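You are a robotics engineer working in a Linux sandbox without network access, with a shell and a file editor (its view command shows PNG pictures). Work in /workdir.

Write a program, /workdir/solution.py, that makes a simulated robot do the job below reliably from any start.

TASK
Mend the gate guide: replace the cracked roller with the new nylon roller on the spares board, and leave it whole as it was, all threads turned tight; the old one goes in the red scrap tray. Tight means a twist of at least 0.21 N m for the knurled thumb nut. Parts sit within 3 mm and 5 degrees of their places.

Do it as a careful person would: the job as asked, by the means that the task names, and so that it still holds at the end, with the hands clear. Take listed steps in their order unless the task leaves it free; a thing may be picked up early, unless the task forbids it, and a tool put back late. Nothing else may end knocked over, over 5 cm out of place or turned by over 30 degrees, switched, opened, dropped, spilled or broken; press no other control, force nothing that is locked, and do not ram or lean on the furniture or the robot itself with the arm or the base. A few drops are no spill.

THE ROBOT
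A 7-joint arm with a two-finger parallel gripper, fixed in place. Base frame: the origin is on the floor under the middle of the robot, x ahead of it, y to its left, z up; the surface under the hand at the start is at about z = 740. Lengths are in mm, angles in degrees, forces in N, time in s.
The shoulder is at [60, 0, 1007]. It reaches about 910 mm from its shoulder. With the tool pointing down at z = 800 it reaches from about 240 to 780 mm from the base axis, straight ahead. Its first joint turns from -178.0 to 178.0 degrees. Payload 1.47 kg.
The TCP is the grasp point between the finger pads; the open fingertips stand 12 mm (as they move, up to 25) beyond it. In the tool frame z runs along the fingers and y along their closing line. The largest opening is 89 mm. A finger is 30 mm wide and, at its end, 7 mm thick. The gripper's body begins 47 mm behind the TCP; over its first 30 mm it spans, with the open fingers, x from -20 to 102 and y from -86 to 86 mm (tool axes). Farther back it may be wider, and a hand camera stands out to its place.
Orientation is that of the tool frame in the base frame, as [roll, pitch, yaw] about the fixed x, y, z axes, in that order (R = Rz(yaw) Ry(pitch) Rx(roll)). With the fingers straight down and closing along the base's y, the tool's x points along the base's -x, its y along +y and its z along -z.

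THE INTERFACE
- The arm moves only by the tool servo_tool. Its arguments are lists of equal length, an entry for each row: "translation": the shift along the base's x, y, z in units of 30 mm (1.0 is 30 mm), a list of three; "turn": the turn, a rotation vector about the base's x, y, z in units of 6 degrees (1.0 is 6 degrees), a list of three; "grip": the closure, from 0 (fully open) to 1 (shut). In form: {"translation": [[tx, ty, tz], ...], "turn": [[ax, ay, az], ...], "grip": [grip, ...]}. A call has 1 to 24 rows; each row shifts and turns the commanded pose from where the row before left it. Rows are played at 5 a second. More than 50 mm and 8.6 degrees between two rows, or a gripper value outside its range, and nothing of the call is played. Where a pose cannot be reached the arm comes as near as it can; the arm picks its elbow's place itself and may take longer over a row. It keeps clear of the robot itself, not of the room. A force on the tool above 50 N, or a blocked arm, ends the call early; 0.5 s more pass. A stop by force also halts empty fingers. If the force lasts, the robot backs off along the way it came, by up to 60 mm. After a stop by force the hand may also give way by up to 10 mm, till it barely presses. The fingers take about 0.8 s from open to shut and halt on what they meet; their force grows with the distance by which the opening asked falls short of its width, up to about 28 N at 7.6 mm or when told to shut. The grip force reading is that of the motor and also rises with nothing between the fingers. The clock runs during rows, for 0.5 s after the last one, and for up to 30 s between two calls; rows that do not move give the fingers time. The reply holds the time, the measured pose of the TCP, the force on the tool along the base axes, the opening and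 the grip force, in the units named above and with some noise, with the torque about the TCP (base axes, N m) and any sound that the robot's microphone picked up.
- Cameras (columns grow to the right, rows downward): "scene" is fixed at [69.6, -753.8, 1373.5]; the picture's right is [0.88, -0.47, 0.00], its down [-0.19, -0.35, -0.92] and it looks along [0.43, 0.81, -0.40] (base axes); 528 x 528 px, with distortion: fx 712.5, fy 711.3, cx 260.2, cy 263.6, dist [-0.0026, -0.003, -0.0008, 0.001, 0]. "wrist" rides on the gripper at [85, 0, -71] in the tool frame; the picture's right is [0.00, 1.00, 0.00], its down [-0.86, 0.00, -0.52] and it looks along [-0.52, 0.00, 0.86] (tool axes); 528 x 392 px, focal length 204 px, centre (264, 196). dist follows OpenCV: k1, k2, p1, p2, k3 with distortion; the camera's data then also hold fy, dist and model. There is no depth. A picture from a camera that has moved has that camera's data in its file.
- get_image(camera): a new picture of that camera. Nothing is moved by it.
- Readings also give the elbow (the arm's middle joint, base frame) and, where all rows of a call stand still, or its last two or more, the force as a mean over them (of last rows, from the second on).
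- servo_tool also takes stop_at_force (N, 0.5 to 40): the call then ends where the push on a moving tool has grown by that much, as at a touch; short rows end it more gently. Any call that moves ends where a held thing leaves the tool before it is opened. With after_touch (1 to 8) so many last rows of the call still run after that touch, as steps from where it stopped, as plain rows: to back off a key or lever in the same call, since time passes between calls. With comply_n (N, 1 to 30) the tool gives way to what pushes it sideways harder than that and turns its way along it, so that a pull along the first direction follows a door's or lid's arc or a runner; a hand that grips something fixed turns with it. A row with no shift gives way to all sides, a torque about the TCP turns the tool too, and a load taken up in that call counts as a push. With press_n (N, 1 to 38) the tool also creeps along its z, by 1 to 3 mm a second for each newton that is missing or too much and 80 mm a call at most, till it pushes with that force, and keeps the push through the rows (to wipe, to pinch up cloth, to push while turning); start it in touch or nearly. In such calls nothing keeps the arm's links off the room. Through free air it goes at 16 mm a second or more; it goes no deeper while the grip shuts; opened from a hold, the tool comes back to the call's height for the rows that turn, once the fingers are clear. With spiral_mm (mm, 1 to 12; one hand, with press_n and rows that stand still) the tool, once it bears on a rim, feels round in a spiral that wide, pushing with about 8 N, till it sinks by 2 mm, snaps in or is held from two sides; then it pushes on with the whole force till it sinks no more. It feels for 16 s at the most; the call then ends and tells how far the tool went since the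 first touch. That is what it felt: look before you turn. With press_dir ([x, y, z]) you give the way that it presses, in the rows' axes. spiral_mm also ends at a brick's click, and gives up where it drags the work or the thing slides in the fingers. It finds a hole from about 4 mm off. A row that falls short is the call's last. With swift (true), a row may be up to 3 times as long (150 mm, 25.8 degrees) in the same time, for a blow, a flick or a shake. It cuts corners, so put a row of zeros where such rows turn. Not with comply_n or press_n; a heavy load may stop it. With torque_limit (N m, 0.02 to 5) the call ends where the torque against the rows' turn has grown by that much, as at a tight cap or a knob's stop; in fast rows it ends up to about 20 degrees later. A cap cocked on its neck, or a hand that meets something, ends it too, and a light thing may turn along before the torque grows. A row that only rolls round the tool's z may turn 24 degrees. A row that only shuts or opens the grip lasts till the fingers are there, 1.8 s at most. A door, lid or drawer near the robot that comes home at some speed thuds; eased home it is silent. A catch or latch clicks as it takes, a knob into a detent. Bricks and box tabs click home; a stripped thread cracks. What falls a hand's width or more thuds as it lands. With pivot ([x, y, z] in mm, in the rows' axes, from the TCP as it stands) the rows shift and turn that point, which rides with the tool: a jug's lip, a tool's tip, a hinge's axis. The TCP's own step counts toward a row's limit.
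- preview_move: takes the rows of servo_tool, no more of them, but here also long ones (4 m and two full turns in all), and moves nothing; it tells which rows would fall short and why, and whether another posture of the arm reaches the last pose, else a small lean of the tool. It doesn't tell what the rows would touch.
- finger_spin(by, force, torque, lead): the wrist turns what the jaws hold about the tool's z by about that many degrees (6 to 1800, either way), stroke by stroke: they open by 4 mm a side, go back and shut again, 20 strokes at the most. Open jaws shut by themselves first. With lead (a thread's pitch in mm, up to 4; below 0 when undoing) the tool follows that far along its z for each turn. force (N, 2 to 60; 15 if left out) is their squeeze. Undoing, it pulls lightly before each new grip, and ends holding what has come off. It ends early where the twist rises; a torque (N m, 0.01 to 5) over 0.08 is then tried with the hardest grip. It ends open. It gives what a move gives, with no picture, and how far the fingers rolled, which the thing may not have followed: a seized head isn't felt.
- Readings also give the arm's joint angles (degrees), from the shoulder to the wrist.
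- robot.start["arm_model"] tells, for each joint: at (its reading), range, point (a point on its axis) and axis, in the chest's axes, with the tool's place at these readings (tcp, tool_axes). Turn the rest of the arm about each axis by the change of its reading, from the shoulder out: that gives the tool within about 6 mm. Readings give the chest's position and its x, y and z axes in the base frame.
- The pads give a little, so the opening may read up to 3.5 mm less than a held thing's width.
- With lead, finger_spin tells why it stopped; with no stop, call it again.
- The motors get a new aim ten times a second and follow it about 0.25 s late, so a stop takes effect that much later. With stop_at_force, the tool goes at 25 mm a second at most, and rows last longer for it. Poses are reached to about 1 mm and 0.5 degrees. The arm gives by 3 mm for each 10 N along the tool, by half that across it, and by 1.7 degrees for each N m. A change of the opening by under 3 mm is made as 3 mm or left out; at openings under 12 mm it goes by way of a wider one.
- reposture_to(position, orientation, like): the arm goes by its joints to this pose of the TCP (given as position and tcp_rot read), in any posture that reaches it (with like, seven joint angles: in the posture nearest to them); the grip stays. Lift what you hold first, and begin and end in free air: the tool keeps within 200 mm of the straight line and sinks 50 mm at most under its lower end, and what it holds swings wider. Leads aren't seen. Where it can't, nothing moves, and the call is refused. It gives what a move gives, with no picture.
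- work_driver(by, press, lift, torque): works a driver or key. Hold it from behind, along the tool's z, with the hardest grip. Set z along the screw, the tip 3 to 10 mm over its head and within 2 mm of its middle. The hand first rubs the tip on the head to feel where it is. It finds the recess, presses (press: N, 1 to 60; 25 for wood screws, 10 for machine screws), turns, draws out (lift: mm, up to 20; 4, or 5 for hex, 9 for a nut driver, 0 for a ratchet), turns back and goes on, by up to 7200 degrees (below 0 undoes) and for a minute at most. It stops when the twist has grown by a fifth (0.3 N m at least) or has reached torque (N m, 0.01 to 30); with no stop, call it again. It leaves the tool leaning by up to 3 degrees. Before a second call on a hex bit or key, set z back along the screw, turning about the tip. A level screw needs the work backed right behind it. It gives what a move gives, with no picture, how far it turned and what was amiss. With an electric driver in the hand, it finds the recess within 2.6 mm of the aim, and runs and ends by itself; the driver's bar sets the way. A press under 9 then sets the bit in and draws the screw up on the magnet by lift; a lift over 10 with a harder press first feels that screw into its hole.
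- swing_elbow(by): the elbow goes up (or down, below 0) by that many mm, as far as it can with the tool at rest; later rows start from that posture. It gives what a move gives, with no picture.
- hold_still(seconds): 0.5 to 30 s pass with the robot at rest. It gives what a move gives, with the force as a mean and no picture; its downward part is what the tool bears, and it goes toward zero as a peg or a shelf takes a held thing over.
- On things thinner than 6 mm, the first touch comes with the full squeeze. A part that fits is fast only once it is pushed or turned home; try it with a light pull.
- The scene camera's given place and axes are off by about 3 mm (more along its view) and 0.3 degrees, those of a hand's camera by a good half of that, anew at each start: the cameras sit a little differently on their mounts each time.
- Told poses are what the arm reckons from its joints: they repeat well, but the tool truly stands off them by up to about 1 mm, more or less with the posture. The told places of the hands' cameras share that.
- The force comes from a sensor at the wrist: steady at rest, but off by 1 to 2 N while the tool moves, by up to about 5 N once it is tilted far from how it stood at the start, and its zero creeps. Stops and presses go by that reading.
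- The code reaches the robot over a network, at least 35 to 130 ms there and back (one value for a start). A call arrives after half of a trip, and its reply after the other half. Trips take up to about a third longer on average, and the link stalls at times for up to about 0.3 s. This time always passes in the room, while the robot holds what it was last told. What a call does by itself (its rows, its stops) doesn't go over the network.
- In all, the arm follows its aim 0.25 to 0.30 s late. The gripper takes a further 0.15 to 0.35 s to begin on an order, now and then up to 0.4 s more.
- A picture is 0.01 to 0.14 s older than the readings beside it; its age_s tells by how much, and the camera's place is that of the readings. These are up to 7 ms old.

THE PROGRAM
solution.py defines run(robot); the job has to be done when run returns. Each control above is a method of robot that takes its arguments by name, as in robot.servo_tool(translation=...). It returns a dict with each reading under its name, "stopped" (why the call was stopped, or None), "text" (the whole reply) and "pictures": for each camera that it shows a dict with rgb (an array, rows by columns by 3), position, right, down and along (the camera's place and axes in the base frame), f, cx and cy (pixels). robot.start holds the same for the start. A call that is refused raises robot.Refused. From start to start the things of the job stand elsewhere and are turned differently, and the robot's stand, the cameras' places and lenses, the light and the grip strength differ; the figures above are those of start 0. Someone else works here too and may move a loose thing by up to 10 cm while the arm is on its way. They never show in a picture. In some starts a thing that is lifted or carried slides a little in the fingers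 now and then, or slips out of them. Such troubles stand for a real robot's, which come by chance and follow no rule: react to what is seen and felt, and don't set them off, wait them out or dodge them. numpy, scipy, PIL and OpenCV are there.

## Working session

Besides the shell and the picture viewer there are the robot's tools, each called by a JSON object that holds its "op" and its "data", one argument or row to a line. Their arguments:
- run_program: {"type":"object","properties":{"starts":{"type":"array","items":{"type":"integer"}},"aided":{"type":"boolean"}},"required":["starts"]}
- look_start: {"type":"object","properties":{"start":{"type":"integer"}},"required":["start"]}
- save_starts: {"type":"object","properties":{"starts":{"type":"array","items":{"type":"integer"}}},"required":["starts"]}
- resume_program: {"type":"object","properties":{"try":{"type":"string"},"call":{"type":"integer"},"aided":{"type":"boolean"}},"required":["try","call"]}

Start 0 reads:
time: 0.0
position: [453.5, -96.4, 1098.0]
tcp_rot: [180.0, 0.0, -179.9]
wrist_force: [0.0, 0.0, 0.0]
moment: [0.0, 0.0, 0.0]
gripper_width: 89.0
finger_force: 0.0
joint angles: [-41.0, -15.3, 23.1, 109.9, 6.0, 84.3, 160.7]
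elbow: [50.2, 36.0, 1301.8]
chest position: [0.2, -0.0, 1007.1]
chest axes: [[1.0, 0.0004, 0.0], [-0.0004, 1.0, 0.0], [0.0, 0.0, 1.0]]
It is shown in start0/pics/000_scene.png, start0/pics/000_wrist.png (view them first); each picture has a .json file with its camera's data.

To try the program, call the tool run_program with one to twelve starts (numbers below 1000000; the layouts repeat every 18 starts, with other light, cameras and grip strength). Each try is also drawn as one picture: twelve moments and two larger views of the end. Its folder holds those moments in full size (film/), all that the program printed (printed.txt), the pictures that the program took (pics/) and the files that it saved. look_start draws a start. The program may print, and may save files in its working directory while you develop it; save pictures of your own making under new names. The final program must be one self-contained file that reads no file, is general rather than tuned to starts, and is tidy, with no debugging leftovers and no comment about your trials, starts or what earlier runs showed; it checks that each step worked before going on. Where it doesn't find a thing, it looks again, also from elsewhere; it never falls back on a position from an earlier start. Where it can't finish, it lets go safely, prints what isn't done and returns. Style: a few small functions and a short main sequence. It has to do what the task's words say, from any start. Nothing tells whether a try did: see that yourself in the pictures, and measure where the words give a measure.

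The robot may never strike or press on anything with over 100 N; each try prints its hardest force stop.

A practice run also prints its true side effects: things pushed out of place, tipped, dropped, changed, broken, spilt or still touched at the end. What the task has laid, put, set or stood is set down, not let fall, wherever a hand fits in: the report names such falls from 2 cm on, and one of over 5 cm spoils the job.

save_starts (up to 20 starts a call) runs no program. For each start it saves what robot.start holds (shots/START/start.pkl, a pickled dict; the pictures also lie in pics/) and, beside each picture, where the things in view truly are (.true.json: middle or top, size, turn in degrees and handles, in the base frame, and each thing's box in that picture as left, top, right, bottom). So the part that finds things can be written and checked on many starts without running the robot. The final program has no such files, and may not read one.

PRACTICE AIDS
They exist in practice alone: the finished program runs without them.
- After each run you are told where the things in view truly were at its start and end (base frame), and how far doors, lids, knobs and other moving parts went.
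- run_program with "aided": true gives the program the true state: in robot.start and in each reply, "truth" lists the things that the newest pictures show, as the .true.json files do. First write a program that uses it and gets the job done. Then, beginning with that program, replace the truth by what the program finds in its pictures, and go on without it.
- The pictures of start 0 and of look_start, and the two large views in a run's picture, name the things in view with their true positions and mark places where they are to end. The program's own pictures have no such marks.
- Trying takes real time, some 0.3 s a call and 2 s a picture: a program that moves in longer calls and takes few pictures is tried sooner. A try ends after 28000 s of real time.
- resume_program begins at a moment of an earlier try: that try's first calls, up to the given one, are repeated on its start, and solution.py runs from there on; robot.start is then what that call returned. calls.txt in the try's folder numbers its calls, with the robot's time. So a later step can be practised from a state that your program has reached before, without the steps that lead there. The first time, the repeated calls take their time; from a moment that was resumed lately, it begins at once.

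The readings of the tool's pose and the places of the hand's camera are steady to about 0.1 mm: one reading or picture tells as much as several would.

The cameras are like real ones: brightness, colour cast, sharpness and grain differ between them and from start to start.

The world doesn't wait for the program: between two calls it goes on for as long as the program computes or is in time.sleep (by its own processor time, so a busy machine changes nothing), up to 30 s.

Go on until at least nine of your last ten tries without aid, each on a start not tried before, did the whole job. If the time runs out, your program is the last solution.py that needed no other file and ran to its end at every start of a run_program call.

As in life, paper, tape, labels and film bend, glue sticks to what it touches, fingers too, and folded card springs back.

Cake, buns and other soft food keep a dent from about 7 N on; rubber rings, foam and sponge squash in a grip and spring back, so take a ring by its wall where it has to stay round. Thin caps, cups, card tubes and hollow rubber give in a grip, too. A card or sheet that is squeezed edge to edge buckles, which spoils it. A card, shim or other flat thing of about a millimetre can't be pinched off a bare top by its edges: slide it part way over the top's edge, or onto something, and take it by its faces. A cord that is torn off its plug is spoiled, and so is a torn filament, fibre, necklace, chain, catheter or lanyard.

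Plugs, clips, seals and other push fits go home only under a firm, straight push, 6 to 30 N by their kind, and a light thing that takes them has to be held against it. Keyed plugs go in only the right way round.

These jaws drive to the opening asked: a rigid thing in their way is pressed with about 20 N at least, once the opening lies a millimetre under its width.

```bash
cd /workdir; ls -laR . | head -50; cat start0/pics/*.json; nproc; python3 -c "import cv2, scipy, numpy; print(cv2.__version__, scipy.__version__, numpy.__version__)"; pip list 2>/dev/null
```

```text
.:
total 16
drwxr-xr-x  4 agent agent 4096 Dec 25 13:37 .
drwxr-xr-x 22 root  root  4096 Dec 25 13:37 ..
drwxr-xr-x  2 agent agent 4096 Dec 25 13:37 pics
drwxr-xr-x  3 agent agent 4096 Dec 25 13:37 start0

./pics:
total 8
drwxr-xr-x 2 agent agent 4096 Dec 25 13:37 .
drwxr-xr-x 4 agent agent 4096 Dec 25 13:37 ..

./start0:
total 12
drwxr-xr-x 3 agent agent 4096 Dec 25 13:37 .
drwxr-xr-x 4 agent agent 4096 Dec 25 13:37 ..
drwxr-xr-x 2 agent agent 4096 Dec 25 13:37 pics

./start0/pics:
total 676
drwxr-xr-x 2 agent agent   4096 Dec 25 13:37 .
drwxr-xr-x 3 agent agent   4096 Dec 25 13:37 ..
-rw-r--r-- 1 agent agent    273 Jan  1  1970 000_scene.json
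-rw-r--r-- 1 agent agent 358582 Jan  1  1970 000_scene.png
-rw-r--r-- 1 agent agent    191 Jan  1  1970 000_wrist.json
-rw-r--r-- 1 agent agent 311632 Jan  1  1970 000_wrist.png
{"position": [69.6, -753.8, 1373.5], "right": [0.882, -0.4713, 0.0], "down": [-0.1863, -0.3486, -0.9186], "along": [0.4329, 0.8102, -0.3952], "f": 712.5, "cx": 260.2, "cy": 263.6, "fy": 711.3, "dist": [-0.0026, -0.003, -0.0008, 0.001, 0], "model": "radial", "age_s": 0.021}{"position": [368.4, -97.3, 1168.8], "right": [-0.0004, 1.0, -0.0], "down": [0.8555, 0.0003, 0.5178], "along": [0.5178, 0.0002, -0.8555], "f": 203.6, "cx": 264.0, "cy": 196.0, "age_s": 0.019}2
4.12.0 1.16.1 2.3.5
```

View /workdir/start0/pics/000_scene.png

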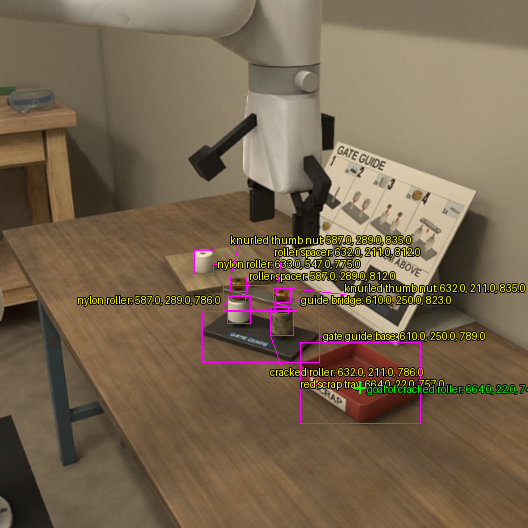

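View /workdir/start0/pics/000_wrist.png

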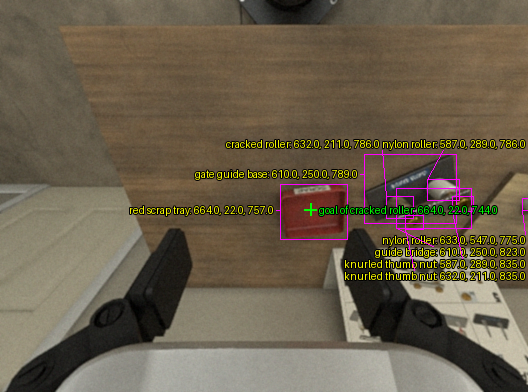

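{"op": "save_starts", "data": {
  "starts": [0,1,2,3,4,5,6,7,8,9,10,11,12,13,14,15,16,17]
}}

```text
shots/0: start.pkl, pics/000_scene.true.json, pics/000_wrist.true.json
shots/1: start.pkl, pics/000_scene.true.json, pics/000_wrist.true.json
shots/2: start.pkl, pics/000_scene.true.json, pics/000_wrist.true.json
shots/3: start.pkl, pics/000_scene.true.json, pics/000_wrist.true.json
shots/4: start.pkl, pics/000_scene.true.json, pics/000_wrist.true.json
shots/5: start.pkl, pics/000_scene.true.json, pics/000_wrist.true.json
shots/6: start.pkl, pics/000_scene.true.json, pics/000_wrist.true.json
shots/7: start.pkl, pics/000_scene.true.json, pics/000_wrist.true.json
shots/8: start.pkl, pics/000_scene.true.json, pics/000_wrist.true.json
shots/9: start.pkl, pics/000_scene.true.json, pics/000_wrist.true.json
shots/10: start.pkl, pics/000_scene.true.json, pics/000_wrist.true.json
shots/11: start.pkl, pics/000_scene.true.json, pics/000_wrist.true.json
shots/12: start.pkl, pics/000_scene.true.json, pics/000_wrist.true.json
shots/13: start.pkl, pics/000_scene.true.json, pics/000_wrist.true.json
shots/14: start.pkl, pics/000_scene.true.json, pics/000_wrist.true.json
shots/15: start.pkl, pics/000_scene.true.json, pics/000_wrist.true.json
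shots/16: start.pkl, pics/000_scene.true.json, pics/000_wrist.true.json
shots/17: start.pkl, pics/000_scene.true.json, pics/000_wrist.true.json
```

```bash
cd /workdir; ls shots/0/pics; cat shots/0/pics/000_scene.true.json; echo; python3 -c "
import pickle
d=pickle.load(open('shots/0/start.pkl','rb'))
for k,v in d.items():
    if k=='pictures':
        for c,p in v.items(): print(c,{a:(b if a!='rgb' else b.shape) for a,b in p.items()})
    else: print(k,v)
"
```

```text
000_scene.json
000_scene.png
000_scene.true.json
000_wrist.json
000_wrist.png
000_wrist.true.json
{"time_s": 0.0, "things": [{"name": "gate guide base", "centre": [610.0, 250.0, 789.0], "size": [190.0, 100.0, 98.0], "yaw": -60.0, "tilt": 0, "foot_top_z": [740.0, 838.0], "box": [202, 311, 319, 362]}, {"name": "nylon roller", "centre": [587.0, 289.0, 786.0], "size": [40.0, 40.0, 40.0], "yaw": -60.0, "tilt": 0, "foot_top_z": [766.0, 806.0], "box": [227, 296, 250, 323]}, {"name": "roller spacer", "centre": [587.0, 289.0, 812.0], "size": [24.0, 24.0, 12.0], "yaw": -60.0, "tilt": 0, "foot_top_z": [806.0, 818.0], "box": [231, 295, 245, 301]}, {"name": "nylon roller", "centre": [633.0, 547.0, 775.0], "size": [40.0, 40.0, 40.0], "yaw": -29.0, "tilt": 0, "foot_top_z": [755.0, 795.0], "box": [194, 250, 213, 273]}, {"name": "roller spacer", "centre": [632.0, 211.0, 812.0], "size": [24.0, 24.0, 12.0], "yaw": -60.0, "tilt": 0, "foot_top_z": [806.0, 818.0], "box": [274, 306, 288, 313]}, {"name": "guide bridge", "centre": [610.0, 250.0, 823.0], "size": [136.0, 32.0, 8.0], "yaw": -60.0, "tilt": 0, "foot_top_z": [819.0, 827.0], "box": [223, 285, 297, 310]}, {"name": "knurled thumb nut", "centre": [587.0, 289.0, 835.0], "size": [30.0, 30.0, 16.0], "yaw": -60.0, "tilt": 0, "foot_top_z": [827.0, 843.0], "box": [230, 277, 246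, 291]}, {"name": "knurled thumb nut", "centre": [632.0, 211.0, 835.0], "size": [30.0, 30.0, 16.0], "yaw": -60.0, "tilt": 0, "foot_top_z": [827.0, 843.0], "box": [273, 288, 290, 302]}, {"name": "cracked roller", "centre": [632.0, 211.0, 786.0], "size": [40.0, 40.0, 40.0], "yaw": -60.0, "tilt": 0, "foot_top_z": [766.0, 806.0], "box": [270, 307, 293, 335]}, {"name": "guide scrap", "top": [664.0, 22.0, 744.0], "size": [144.0, 124.0], "yaw": -82.0}, {"name": "red scrap tray", "centre": [664.0, 22.0, 757.0], "size": [150.0, 130.0, 35.0], "yaw": -82.0, "tilt": 0, "foot_top_z": [740.0, 775.0], "box": [300, 342, 420, 423]}]}
stopped None
text time: 0.0
position: [453.5, -96.4, 1098.0]
tcp_rot: [180.0, 0.0, -179.9]
wrist_force: [0.0, 0.0, 0.0]
moment: [0.0, 0.0, 0.0]
gripper_width: 89.0
finger_force: 0.0
joint angles: [-41.0, -15.3, 23.1, 109.9, 6.0, 84.3, 160.7]
elbow: [50.2, 36.0, 1301.8]
chest position: [0.2, -0.0, 1007.1]
chest axes: [[1.0, 0.0004, 0.0], [-0.0004, 1.0, 0.0], [0.0, 0.0, 1.0]]
time 0.0
position [453.5, -96.4, 1098.0]
tcp_rot [180.0, 0.0, -179.9]
wrist_force [0.0, 0.0, 0.0]
moment [0.0, 0.0, 0.0]
gripper_width 89.0
finger_force 0.0
joint angles [-41.0, -15.3, 23.1, 109.9, 6.0, 84.3, 160.7]
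elbow [50.2, 36.0, 1301.8]
chest position [0.2, -0.0, 1007.1]
chest axes [[1.0, 0.0004, 0.0], [-0.0004, 1.0, 0.0], [0.0, 0.0, 1.0]]
scene {'position': array([  69.6, -753.8, 1373.5]), 'right': array([ 0.882 , -0.4713,  0.    ]), 'down': array([-0.1863, -0.3486, -0.9186]), 'along': array([ 0.4329,  0.8102, -0.3952]), 'f': 712.5, 'cx': 260.2, 'cy': 263.6, 'fy': 711.3, 'dist': array([-0.0026, -0.003 , -0.0008,  0.001 ,  0.    ]), 'model': 'radial', 'age_s': 0.021, 'rgb': (528, 528, 3)}
wrist {'position': array([ 368.4,  -97.3, 1168.8]), 'right': array([-4.e-04,  1.e+00, -0.e+00]), 'down': array([8.555e-01, 3.000e-04, 5.178e-01]), 'along': array([ 5.178e-01,  2.000e-04, -8.555e-01]), 'f': 203.6, 'cx': 264.0, 'cy': 196.0, 'age_s': 0.019, 'rgb': (392, 528, 3)}
arm_model {'at': [-41.0, -15.34, 23.09, 109.91, 5.97, 84.28, 160.72], 'range': [[-175.0, 175.0], [-116.0, 118.0], [-175.0, 175.0], [-3.0, 181.0], [-175.0, 175.0], [-95.0, 178.0], [-175.0, 175.0]], 'point': [[60.0, 0.0, 0.0], [60.0, 0.0, 0.0], [1.5, 50.9, 282.6], [50.1, 35.9, 295.3], [381.8, -71.4, 337.9], [381.8, -71.4, 337.9], [453.6, -96.5, 240.9]], 'axis': [[0.0, 0.0, 1.0], [0.6561, 0.7547, 0.0], [-0.1997, 0.1736, 0.9644], [0.3181, 0.9424, -0.1038], [0.9394, -0.3281, -0.0996], [0.3297, 0.9441, -0.0002], [0.0001, -0.0003, -1.0]], 'slides': [False, False, False, False, False, False, False], 'tcp': [453.6, -96.5, 91.1], 'tool_axes': [[-1.0, -0.0006, -0.0001], [-0.0006, 1.0, -0.0003], [0.0001, -0.0003, -1.0]]}
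```

```bash
cd /workdir; python3 -c "
import pickle,cv2,numpy as np
S=[];W=[]
for i in range(18):
    d=pickle.load(open(f'shots/{i}/start.pkl','rb'))
    S.append(d['pictures']['scene']['rgb']);W.append(d['pictures']['wrist']['rgb'])
    print(i,d['position'],d['tcp_rot'],d['pictures']['scene']['position'],d['pictures']['scene']['f'],d['pictures']['wrist']['f'],S[-1].shape,W[-1].shape, d['pictures']['wrist'].get('dist'))
for n,L in (('s',S),('w',W)):
  for j in range(2):
    m=np.vstack([np.hstack(L[j*9+r*3:j*9+r*3+3]) for r in range(3)])
    cv2.imwrite(f'pics/m_{n}{j}.png',m[:,:,::-1])
"
```

```text
0 [453.5, -96.4, 1098.0] [180.0, 0.0, -179.9] [  69.6 -753.8 1373.5] 712.5 203.6 (528, 528, 3) (392, 528, 3) None
1 [408.9, -149.1, 1070.3] [180.0, -0.1, 180.0] [-193.9 1117.5 1221.6] 712.5 203.6 (528, 528, 3) (392, 528, 3) None
2 [479.1, -65.5, 1039.0] [-180.0, 0.0, -180.0] [  78.2 1019.7 1078.8] 595.2 203.6 (528, 528, 3) (392, 528, 3) None
3 [372.0, 122.1, 1089.8] [-180.0, 0.0, -180.0] [  34.9 1168.9 1420.5] 712.5 203.6 (528, 528, 3) (392, 528, 3) None
4 [359.9, 154.7, 1100.5] [180.0, 0.0, -179.9] [ 138.5  979.6 1224.6] 694.6 203.6 (528, 528, 3) (392, 528, 3) None
5 [269.4, -342.9, 1054.0] [-180.0, 0.0, 179.9] [-556.4  -83.7 1174.9] 616.5 203.6 (528, 528, 3) (392, 528, 3) None
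6 [416.5, -164.5, 1061.5] [-180.0, 0.0, 180.0] [ -13.5 1228.4 1177.2] 712.5 203.6 (528, 528, 3) (392, 528, 3) None
7 [285.3, 357.8, 1037.6] [179.9, 0.0, -180.0] [ -45.2 -407.6 1152.9] 598.9 203.6 (528, 528, 3) (392, 528, 3) None
8 [408.3, -68.2, 1067.8] [-180.0, 0.0, -179.9] [  91.5 -421.  1227.9] 598.9 203.6 (528, 528, 3) (392, 528, 3) None
9 [347.3, 306.1, 1117.7] [-180.0, 0.1, -179.9] [ 198.6 1160.2 1065.1] 712.5 203.6 (528, 528, 3) (392, 528, 3) None
10 [362.5, 391.3, 1110.0] [-180.0, 0.0, -179.9] [  97.   951.7 1108.1] 605.3 203.6 (528, 528, 3) (392, 528, 3) None
11 [412.5, 13.5, 1122.4] [-179.9, 0.0, 179.8] [ 204.2 -452.2 1383.8] 635.0 203.6 (528, 528, 3) (392, 528, 3) None
12 [146.9, -483.7, 1061.1] [179.9, 0.0, -180.0] [-623.7  331.2 1364.8] 712.5 203.6 (528, 528, 3) (392, 528, 3) None
13 [399.4, 233.7, 1059.5] [-180.0, 0.0, -179.9] [ 133.9  999.7 1125.8] 684.3 203.6 (528, 528, 3) (392, 528, 3) None
14 [412.4, -334.4, 1014.2] [180.0, 0.0, -179.9] [ 875.   688.7 1200.4] 712.5 203.6 (528, 528, 3) (392, 528, 3) None
15 [381.4, 89.1, 1059.9] [180.0, 0.0, 180.0] [ 225.5 -319.6 1513.8] 712.5 203.6 (528, 528, 3) (392, 528, 3) None
16 [391.7, 2.6, 1113.0] [180.0, 0.0, 179.9] [ 123.9 -512.1 1137.2] 618.6 203.6 (528, 528, 3) (392, 528, 3) None
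17 [311.5, 337.8, 1053.5] [180.0, 0.0, 180.0] [-234.8 -619.2 1391.5] 712.5 203.6 (528, 528, 3) (392, 528, 3) None
```

View /workdir/pics/m_s0.png

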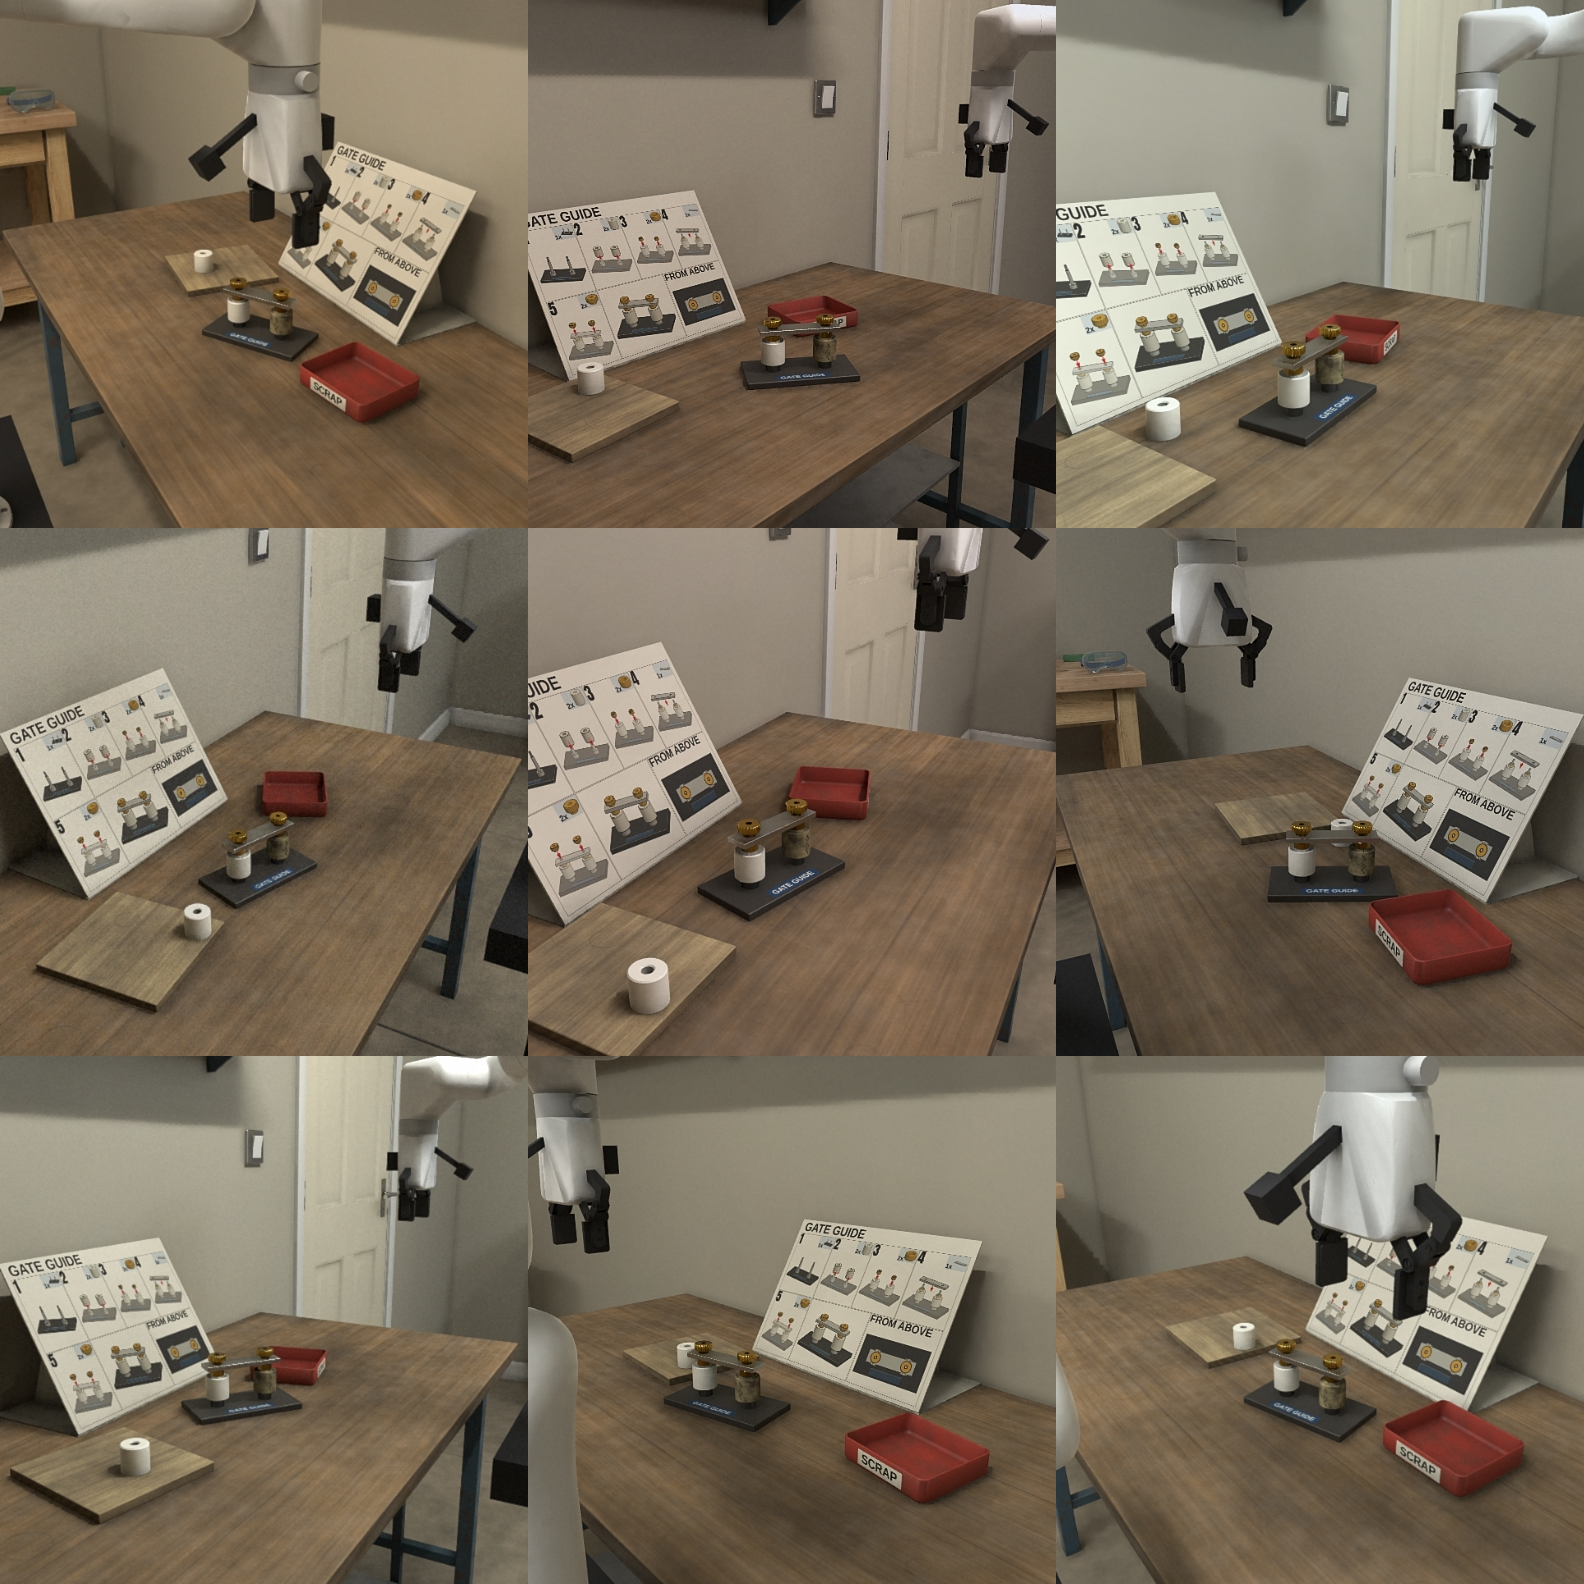

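View /workdir/pics/m_s1.png

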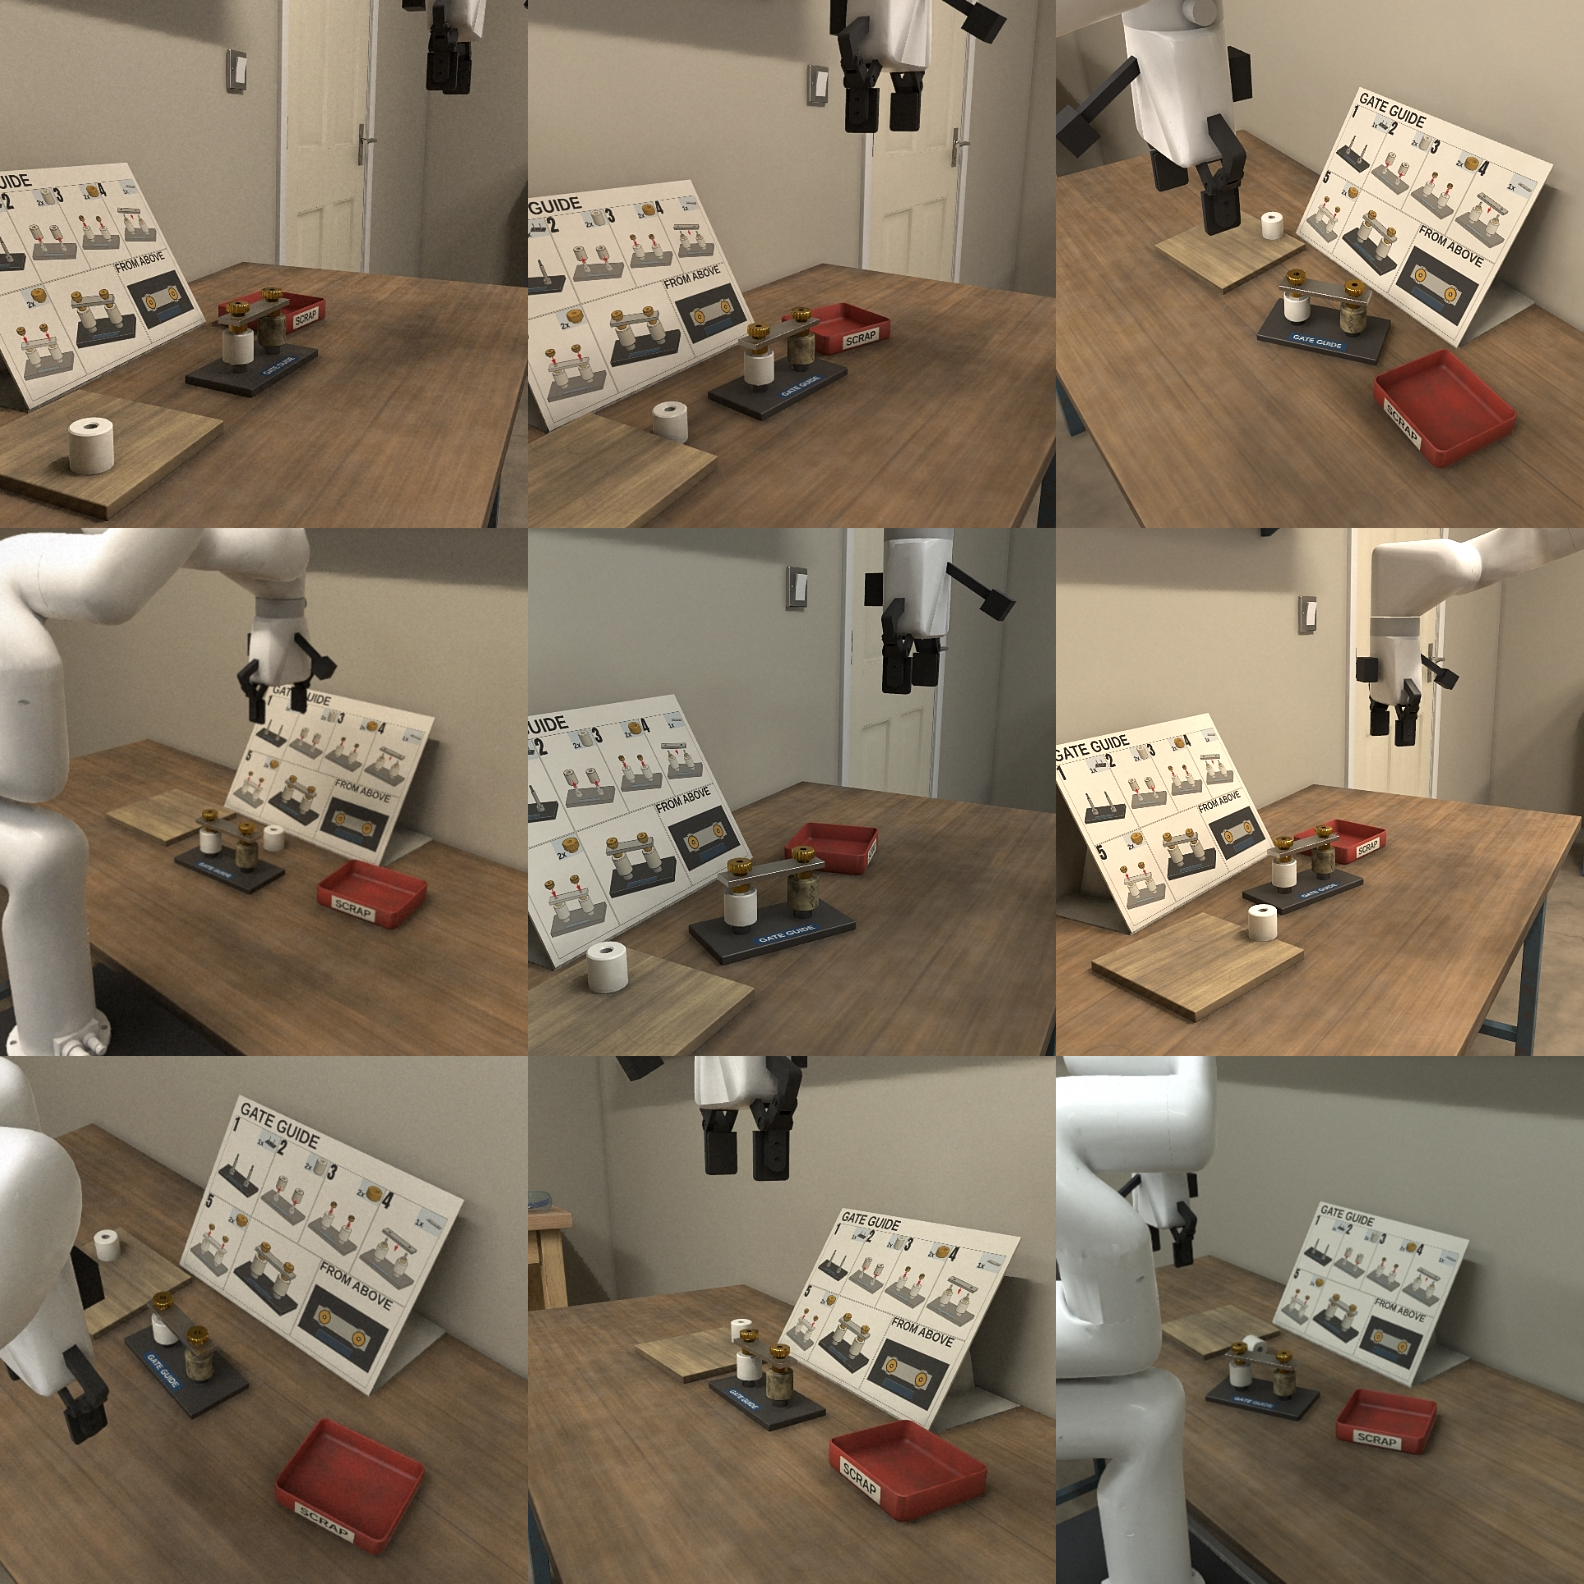

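View /workdir/pics/m_w0.png

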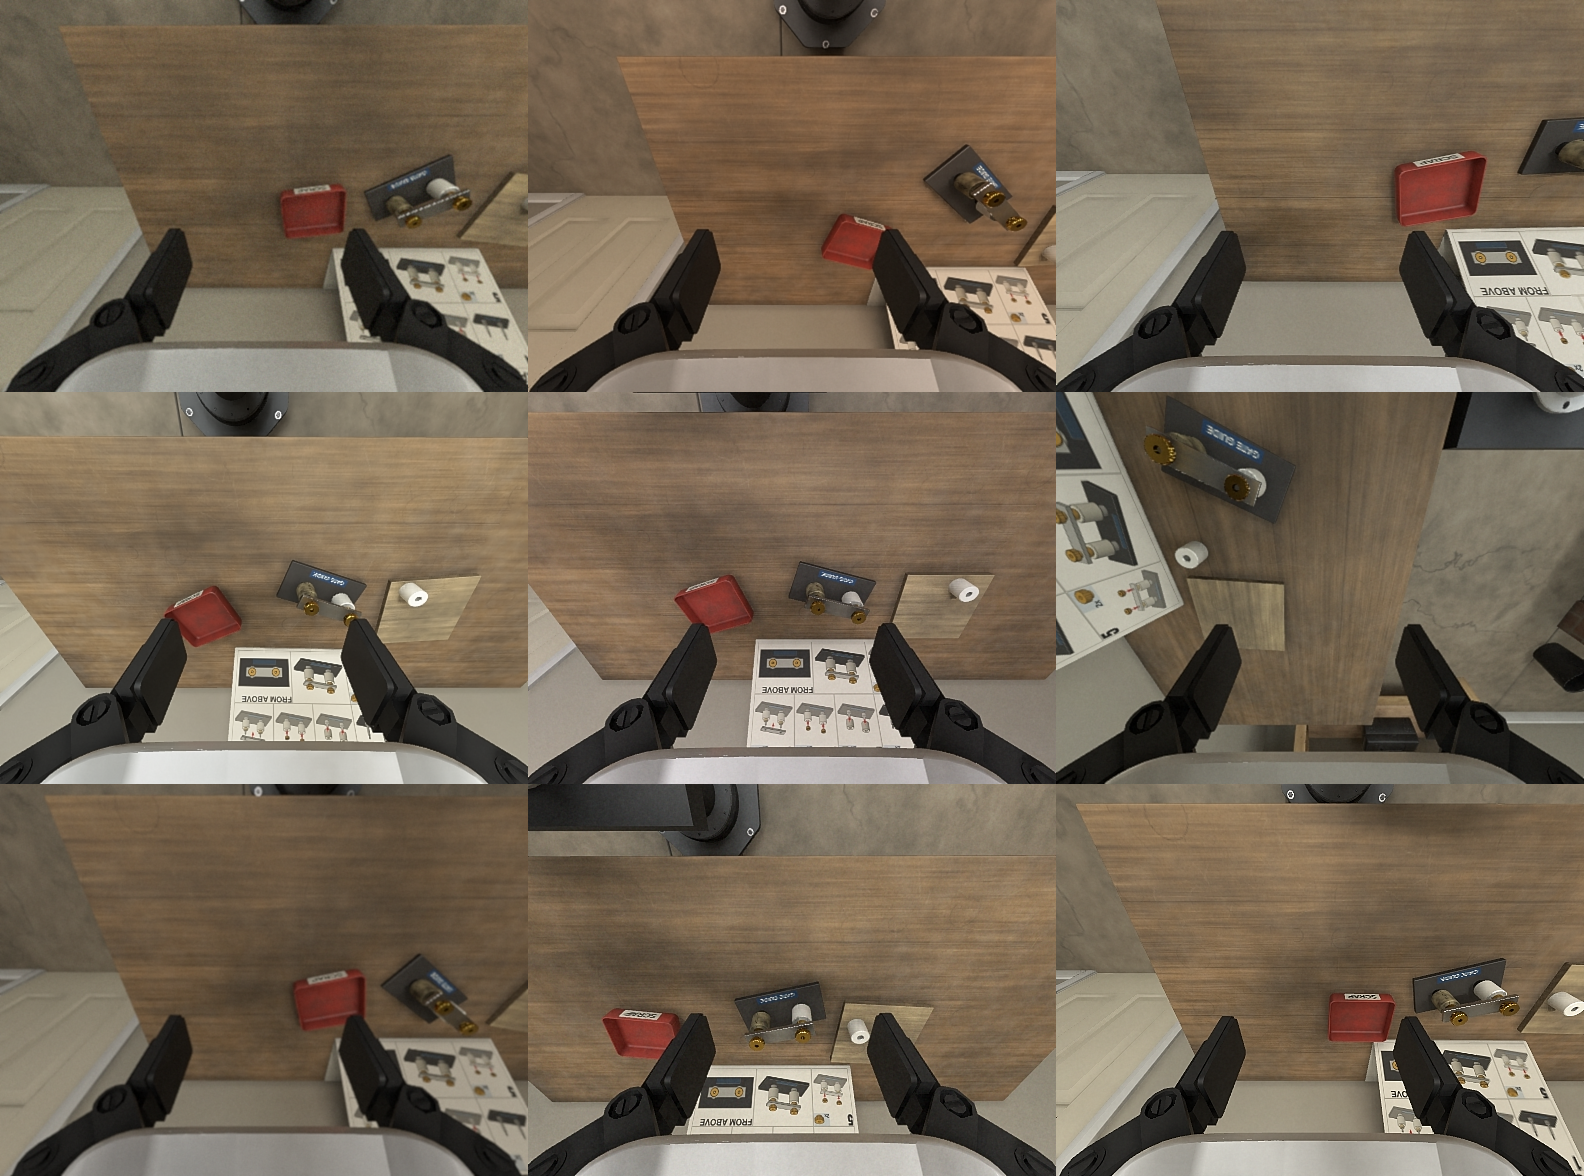

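```bash
cd /workdir; python3 -c "
import json
for i in range(18):
    t=json.load(open(f'shots/{i}/pics/000_scene.true.json'))['things']
    print(i)
    for x in t:
        if x['name'] in ('guide scrap',): continue
        if x['name'] in ('roller spacer','knurled thumb nut','guide bridge') and i>1: continue
        print('   ',x['name'],x.get('centre'),x['size'],x['yaw'])
"
```

```text
0
    gate guide base [610.0, 250.0, 789.0] [190.0, 100.0, 98.0] -60.0
    nylon roller [587.0, 289.0, 786.0] [40.0, 40.0, 40.0] -60.0
    roller spacer [587.0, 289.0, 812.0] [24.0, 24.0, 12.0] -60.0
    nylon roller [633.0, 547.0, 775.0] [40.0, 40.0, 40.0] -29.0
    roller spacer [632.0, 211.0, 812.0] [24.0, 24.0, 12.0] -60.0
    guide bridge [610.0, 250.0, 823.0] [136.0, 32.0, 8.0] -60.0
    knurled thumb nut [587.0, 289.0, 835.0] [30.0, 30.0, 16.0] -60.0
    knurled thumb nut [632.0, 211.0, 835.0] [30.0, 30.0, 16.0] -60.0
    cracked roller [632.0, 211.0, 786.0] [40.0, 40.0, 40.0] -60.0
    red scrap tray [664.0, 22.0, 757.0] [150.0, 130.0, 35.0] -82.0
1
    gate guide base [542.0, 239.0, 789.0] [190.0, 100.0, 98.0] -128.0
    nylon roller [569.0, 274.0, 786.0] [40.0, 40.0, 40.0] -128.0
    roller spacer [569.0, 274.0, 812.0] [24.0, 24.0, 12.0] -128.0
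    nylon roller [724.0, 530.0, 775.0] [40.0, 40.0, 40.0] -78.0
    roller spacer [514.0, 204.0, 812.0] [24.0, 24.0, 12.0] -128.0
    guide bridge [542.0, 239.0, 823.0] [136.0, 32.0, 8.0] -128.0
    knurled thumb nut [569.0, 274.0, 835.0] [30.0, 30.0, 16.0] -128.0
    knurled thumb nut [514.0, 204.0, 835.0] [30.0, 30.0, 16.0] -128.0
    cracked roller [514.0, 204.0, 786.0] [40.0, 40.0, 40.0] -128.0
2
    gate guide base [506.0, 410.0, 789.0] [190.0, 100.0, 98.0] -87.0
    nylon roller [503.0, 455.0, 786.0] [40.0, 40.0, 40.0] -87.0
    nylon roller [611.0, 574.0, 760.0] [40.0, 40.0, 40.0] -171.0
    cracked roller [508.0, 365.0, 786.0] [40.0, 40.0, 40.0] -87.0
    red scrap tray [592.0, 160.0, 757.0] [150.0, 130.0, 35.0] -78.0
3
    gate guide base [548.0, 259.0, 789.0] [190.0, 100.0, 98.0] -109.0
    nylon roller [562.0, 302.0, 786.0] [40.0, 40.0, 40.0] -109.0
    nylon roller [540.0, 460.0, 775.0] [40.0, 40.0, 40.0] 0.0
    cracked roller [533.0, 217.0, 786.0] [40.0, 40.0, 40.0] -109.0
    red scrap tray [623.0, -27.0, 757.0] [150.0, 130.0, 35.0] -63.0
4
    gate guide base [534.0, 249.0, 789.0] [190.0, 100.0, 98.0] -106.0
    nylon roller [547.0, 293.0, 786.0] [40.0, 40.0, 40.0] -106.0
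    nylon roller [518.0, 543.0, 775.0] [40.0, 40.0, 40.0] 48.0
    cracked roller [522.0, 206.0, 786.0] [40.0, 40.0, 40.0] -106.0
5
    gate guide base [190.0, -486.0, 789.0] [190.0, 100.0, 98.0] -116.0
    nylon roller [210.0, -446.0, 786.0] [40.0, 40.0, 40.0] -116.0
    nylon roller [330.0, -583.0, 760.0] [40.0, 40.0, 40.0] -148.0
    cracked roller [170.0, -526.0, 786.0] [40.0, 40.0, 40.0] -116.0
    spares board [492.0, -525.0, 747.0] [200.0, 200.0, 15.0] 175.0
6
    gate guide base [595.0, 207.0, 789.0] [190.0, 100.0, 98.0] -126.0
    nylon roller [621.0, 244.0, 786.0] [40.0, 40.0, 40.0] -126.0
    nylon roller [574.0, 523.0, 775.0] [40.0, 40.0, 40.0] 46.0
    cracked roller [568.0, 171.0, 786.0] [40.0, 40.0, 40.0] -126.0
    red scrap tray [613.0, -14.0, 757.0] [150.0, 130.0, 35.0] -76.0
7
    gate guide base [498.0, 334.0, 789.0] [190.0, 100.0, 98.0] -76.0
    nylon roller [487.0, 378.0, 786.0] [40.0, 40.0, 40.0] -76.0
    nylon roller [539.0, 507.0, 775.0] [40.0, 40.0, 40.0] 167.0
    cracked roller [508.0, 291.0, 786.0] [40.0, 40.0, 40.0] -76.0
8
    gate guide base [578.0, 247.0, 789.0] [190.0, 100.0, 98.0] -74.0
    nylon roller [565.0, 290.0, 786.0] [40.0, 40.0, 40.0] -74.0
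    nylon roller [602.0, 484.0, 775.0] [40.0, 40.0, 40.0] 148.0
    cracked roller [590.0, 203.0, 786.0] [40.0, 40.0, 40.0] -74.0
    red scrap tray [661.0, 28.0, 757.0] [150.0, 130.0, 35.0] -91.0
9
    gate guide base [584.0, 320.0, 789.0] [190.0, 100.0, 98.0] -95.0
    nylon roller [588.0, 365.0, 786.0] [40.0, 40.0, 40.0] -95.0
    nylon roller [590.0, 668.0, 775.0] [40.0, 40.0, 40.0] 22.0
    cracked roller [580.0, 275.0, 786.0] [40.0, 40.0, 40.0] -95.0
10
    gate guide base [552.0, 301.0, 789.0] [190.0, 100.0, 98.0] -96.0
    nylon roller [556.0, 346.0, 786.0] [40.0, 40.0, 40.0] -96.0
    nylon roller [576.0, 495.0, 760.0] [40.0, 40.0, 40.0] -126.0
    cracked roller [547.0, 256.0, 786.0] [40.0, 40.0, 40.0] -96.0
11
    gate guide base [667.0, 157.0, 789.0] [190.0, 100.0, 98.0] -54.0
    nylon roller [641.0, 193.0, 786.0] [40.0, 40.0, 40.0] -54.0
    nylon roller [750.0, 433.0, 775.0] [40.0, 40.0, 40.0] 1.0
    cracked roller [694.0, 121.0, 786.0] [40.0, 40.0, 40.0] -54.0
12
    gate guide base [251.0, -466.0, 789.0] [190.0, 100.0, 98.0] -175.0
    nylon roller [296.0, -462.0, 786.0] [40.0, 40.0, 40.0] -175.0
    nylon roller [254.0, -590.0, 760.0] [40.0, 40.0, 40.0] 144.0
    cracked roller [206.0, -469.0, 786.0] [40.0, 40.0, 40.0] -175.0
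    red scrap tray [-8.0, -557.0, 757.0] [150.0, 130.0, 35.0] -172.0
    leaflet [260.0, -750.0, 873.0] [420.0, 193.0, 265.0] 180.0
13
    gate guide base [542.0, 311.0, 789.0] [190.0, 100.0, 98.0] -121.0
    nylon roller [565.0, 350.0, 786.0] [40.0, 40.0, 40.0] -121.0
    nylon roller [613.0, 530.0, 775.0] [40.0, 40.0, 40.0] 27.0
    cracked roller [519.0, 272.0, 786.0] [40.0, 40.0, 40.0] -121.0
    red scrap tray [595.0, 23.0, 757.0] [150.0, 130.0, 35.0] -77.0
14
    gate guide base [540.0, -393.0, 789.0] [190.0, 100.0, 98.0] -154.0
    nylon roller [580.0, -374.0, 786.0] [40.0, 40.0, 40.0] -154.0
    nylon roller [655.0, -218.0, 775.0] [40.0, 40.0, 40.0] 158.0
    cracked roller [499.0, -413.0, 786.0] [40.0, 40.0, 40.0] -154.0
    red scrap tray [407.0, -578.0, 757.0] [150.0, 130.0, 35.0] -145.0
    leaflet [749.0, -523.0, 873.0] [420.0, 193.0, 265.0] -135.0
15
    gate guide base [658.0, 283.0, 789.0] [190.0, 100.0, 98.0] -97.0
    nylon roller [664.0, 328.0, 786.0] [40.0, 40.0, 40.0] -97.0
    nylon roller [726.0, 565.0, 775.0] [40.0, 40.0, 40.0] -35.0
    cracked roller [652.0, 239.0, 786.0] [40.0, 40.0, 40.0] -97.0
    red scrap tray [664.0, -30.0, 757.0] [150.0, 130.0, 35.0] -77.0
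16
    gate guide base [559.0, 275.0, 789.0] [190.0, 100.0, 98.0] -88.0
    nylon roller [557.0, 320.0, 786.0] [40.0, 40.0, 40.0] -88.0
    nylon roller [643.0, 517.0, 775.0] [40.0, 40.0, 40.0] -92.0
    cracked roller [561.0, 230.0, 786.0] [40.0, 40.0, 40.0] -88.0
    red scrap tray [593.0, -11.0, 757.0] [150.0, 130.0, 35.0] -93.0
17
    gate guide base [470.0, 307.0, 789.0] [190.0, 100.0, 98.0] -65.0
    nylon roller [451.0, 348.0, 786.0] [40.0, 40.0, 40.0] -65.0
    nylon roller [572.0, 467.0, 760.0] [40.0, 40.0, 40.0] -1.0
    cracked roller [488.0, 267.0, 786.0] [40.0, 40.0, 40.0] -65.0
```

```bash
cd /workdir; python3 -c "
import json
for i in range(18):
    T={}
    for c in ('scene','wrist'):
      for x in json.load(open(f'shots/{i}/pics/000_{c}.true.json'))['things']:
        T[(x['name'],str(x.get('centre',x.get('top'))))]=x
    print(i,[(x['name'],x.get('centre'),x['yaw']) for x in T.values() if x['name'] not in ('roller spacer','knurled thumb nut','guide bridge','nylon roller','cracked roller','gate guide base','guide scrap')])
"
python3 -c "
import pickle,cv2,numpy as np
a=pickle.load(open('/workdir/shots/13/start.pkl','rb'))['pictures']['scene']['rgb'][290:450,150:350]
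b=pickle.load(open('/workdir/shots/11/start.pkl','rb'))['pictures']['scene']['rgb'][80:360,230:510]
a=cv2.resize(a,None,fx=5,fy=5,interpolation=cv2.INTER_CUBIC);b=cv2.resize(b,None,fx=4,fy=4,interpolation=cv2.INTER_CUBIC)
cv2.imwrite('/workdir/pics/z1.png',a[:,:,::-1]);cv2.imwrite('/workdir/pics/z2.png',b[:,:,::-1])
"
```

```text
0 [('red scrap tray', [664.0, 22.0, 757.0], -82.0)]
1 []
2 [('red scrap tray', [592.0, 160.0, 757.0], -78.0)]
3 [('red scrap tray', [623.0, -27.0, 757.0], -63.0)]
4 []
5 [('spares board', [492.0, -525.0, 747.0], 175.0)]
6 [('red scrap tray', [613.0, -14.0, 757.0], -76.0)]
7 []
8 [('red scrap tray', [661.0, 28.0, 757.0], -91.0)]
9 []
10 []
11 []
12 [('red scrap tray', [-8.0, -557.0, 757.0], -172.0), ('leaflet', [260.0, -750.0, 873.0], 180.0)]
13 [('red scrap tray', [595.0, 23.0, 757.0], -77.0)]
14 [('red scrap tray', [407.0, -578.0, 757.0], -145.0), ('leaflet', [749.0, -523.0, 873.0], -135.0)]
15 [('red scrap tray', [664.0, -30.0, 757.0], -77.0)]
16 [('red scrap tray', [593.0, -11.0, 757.0], -93.0)]
17 []
```

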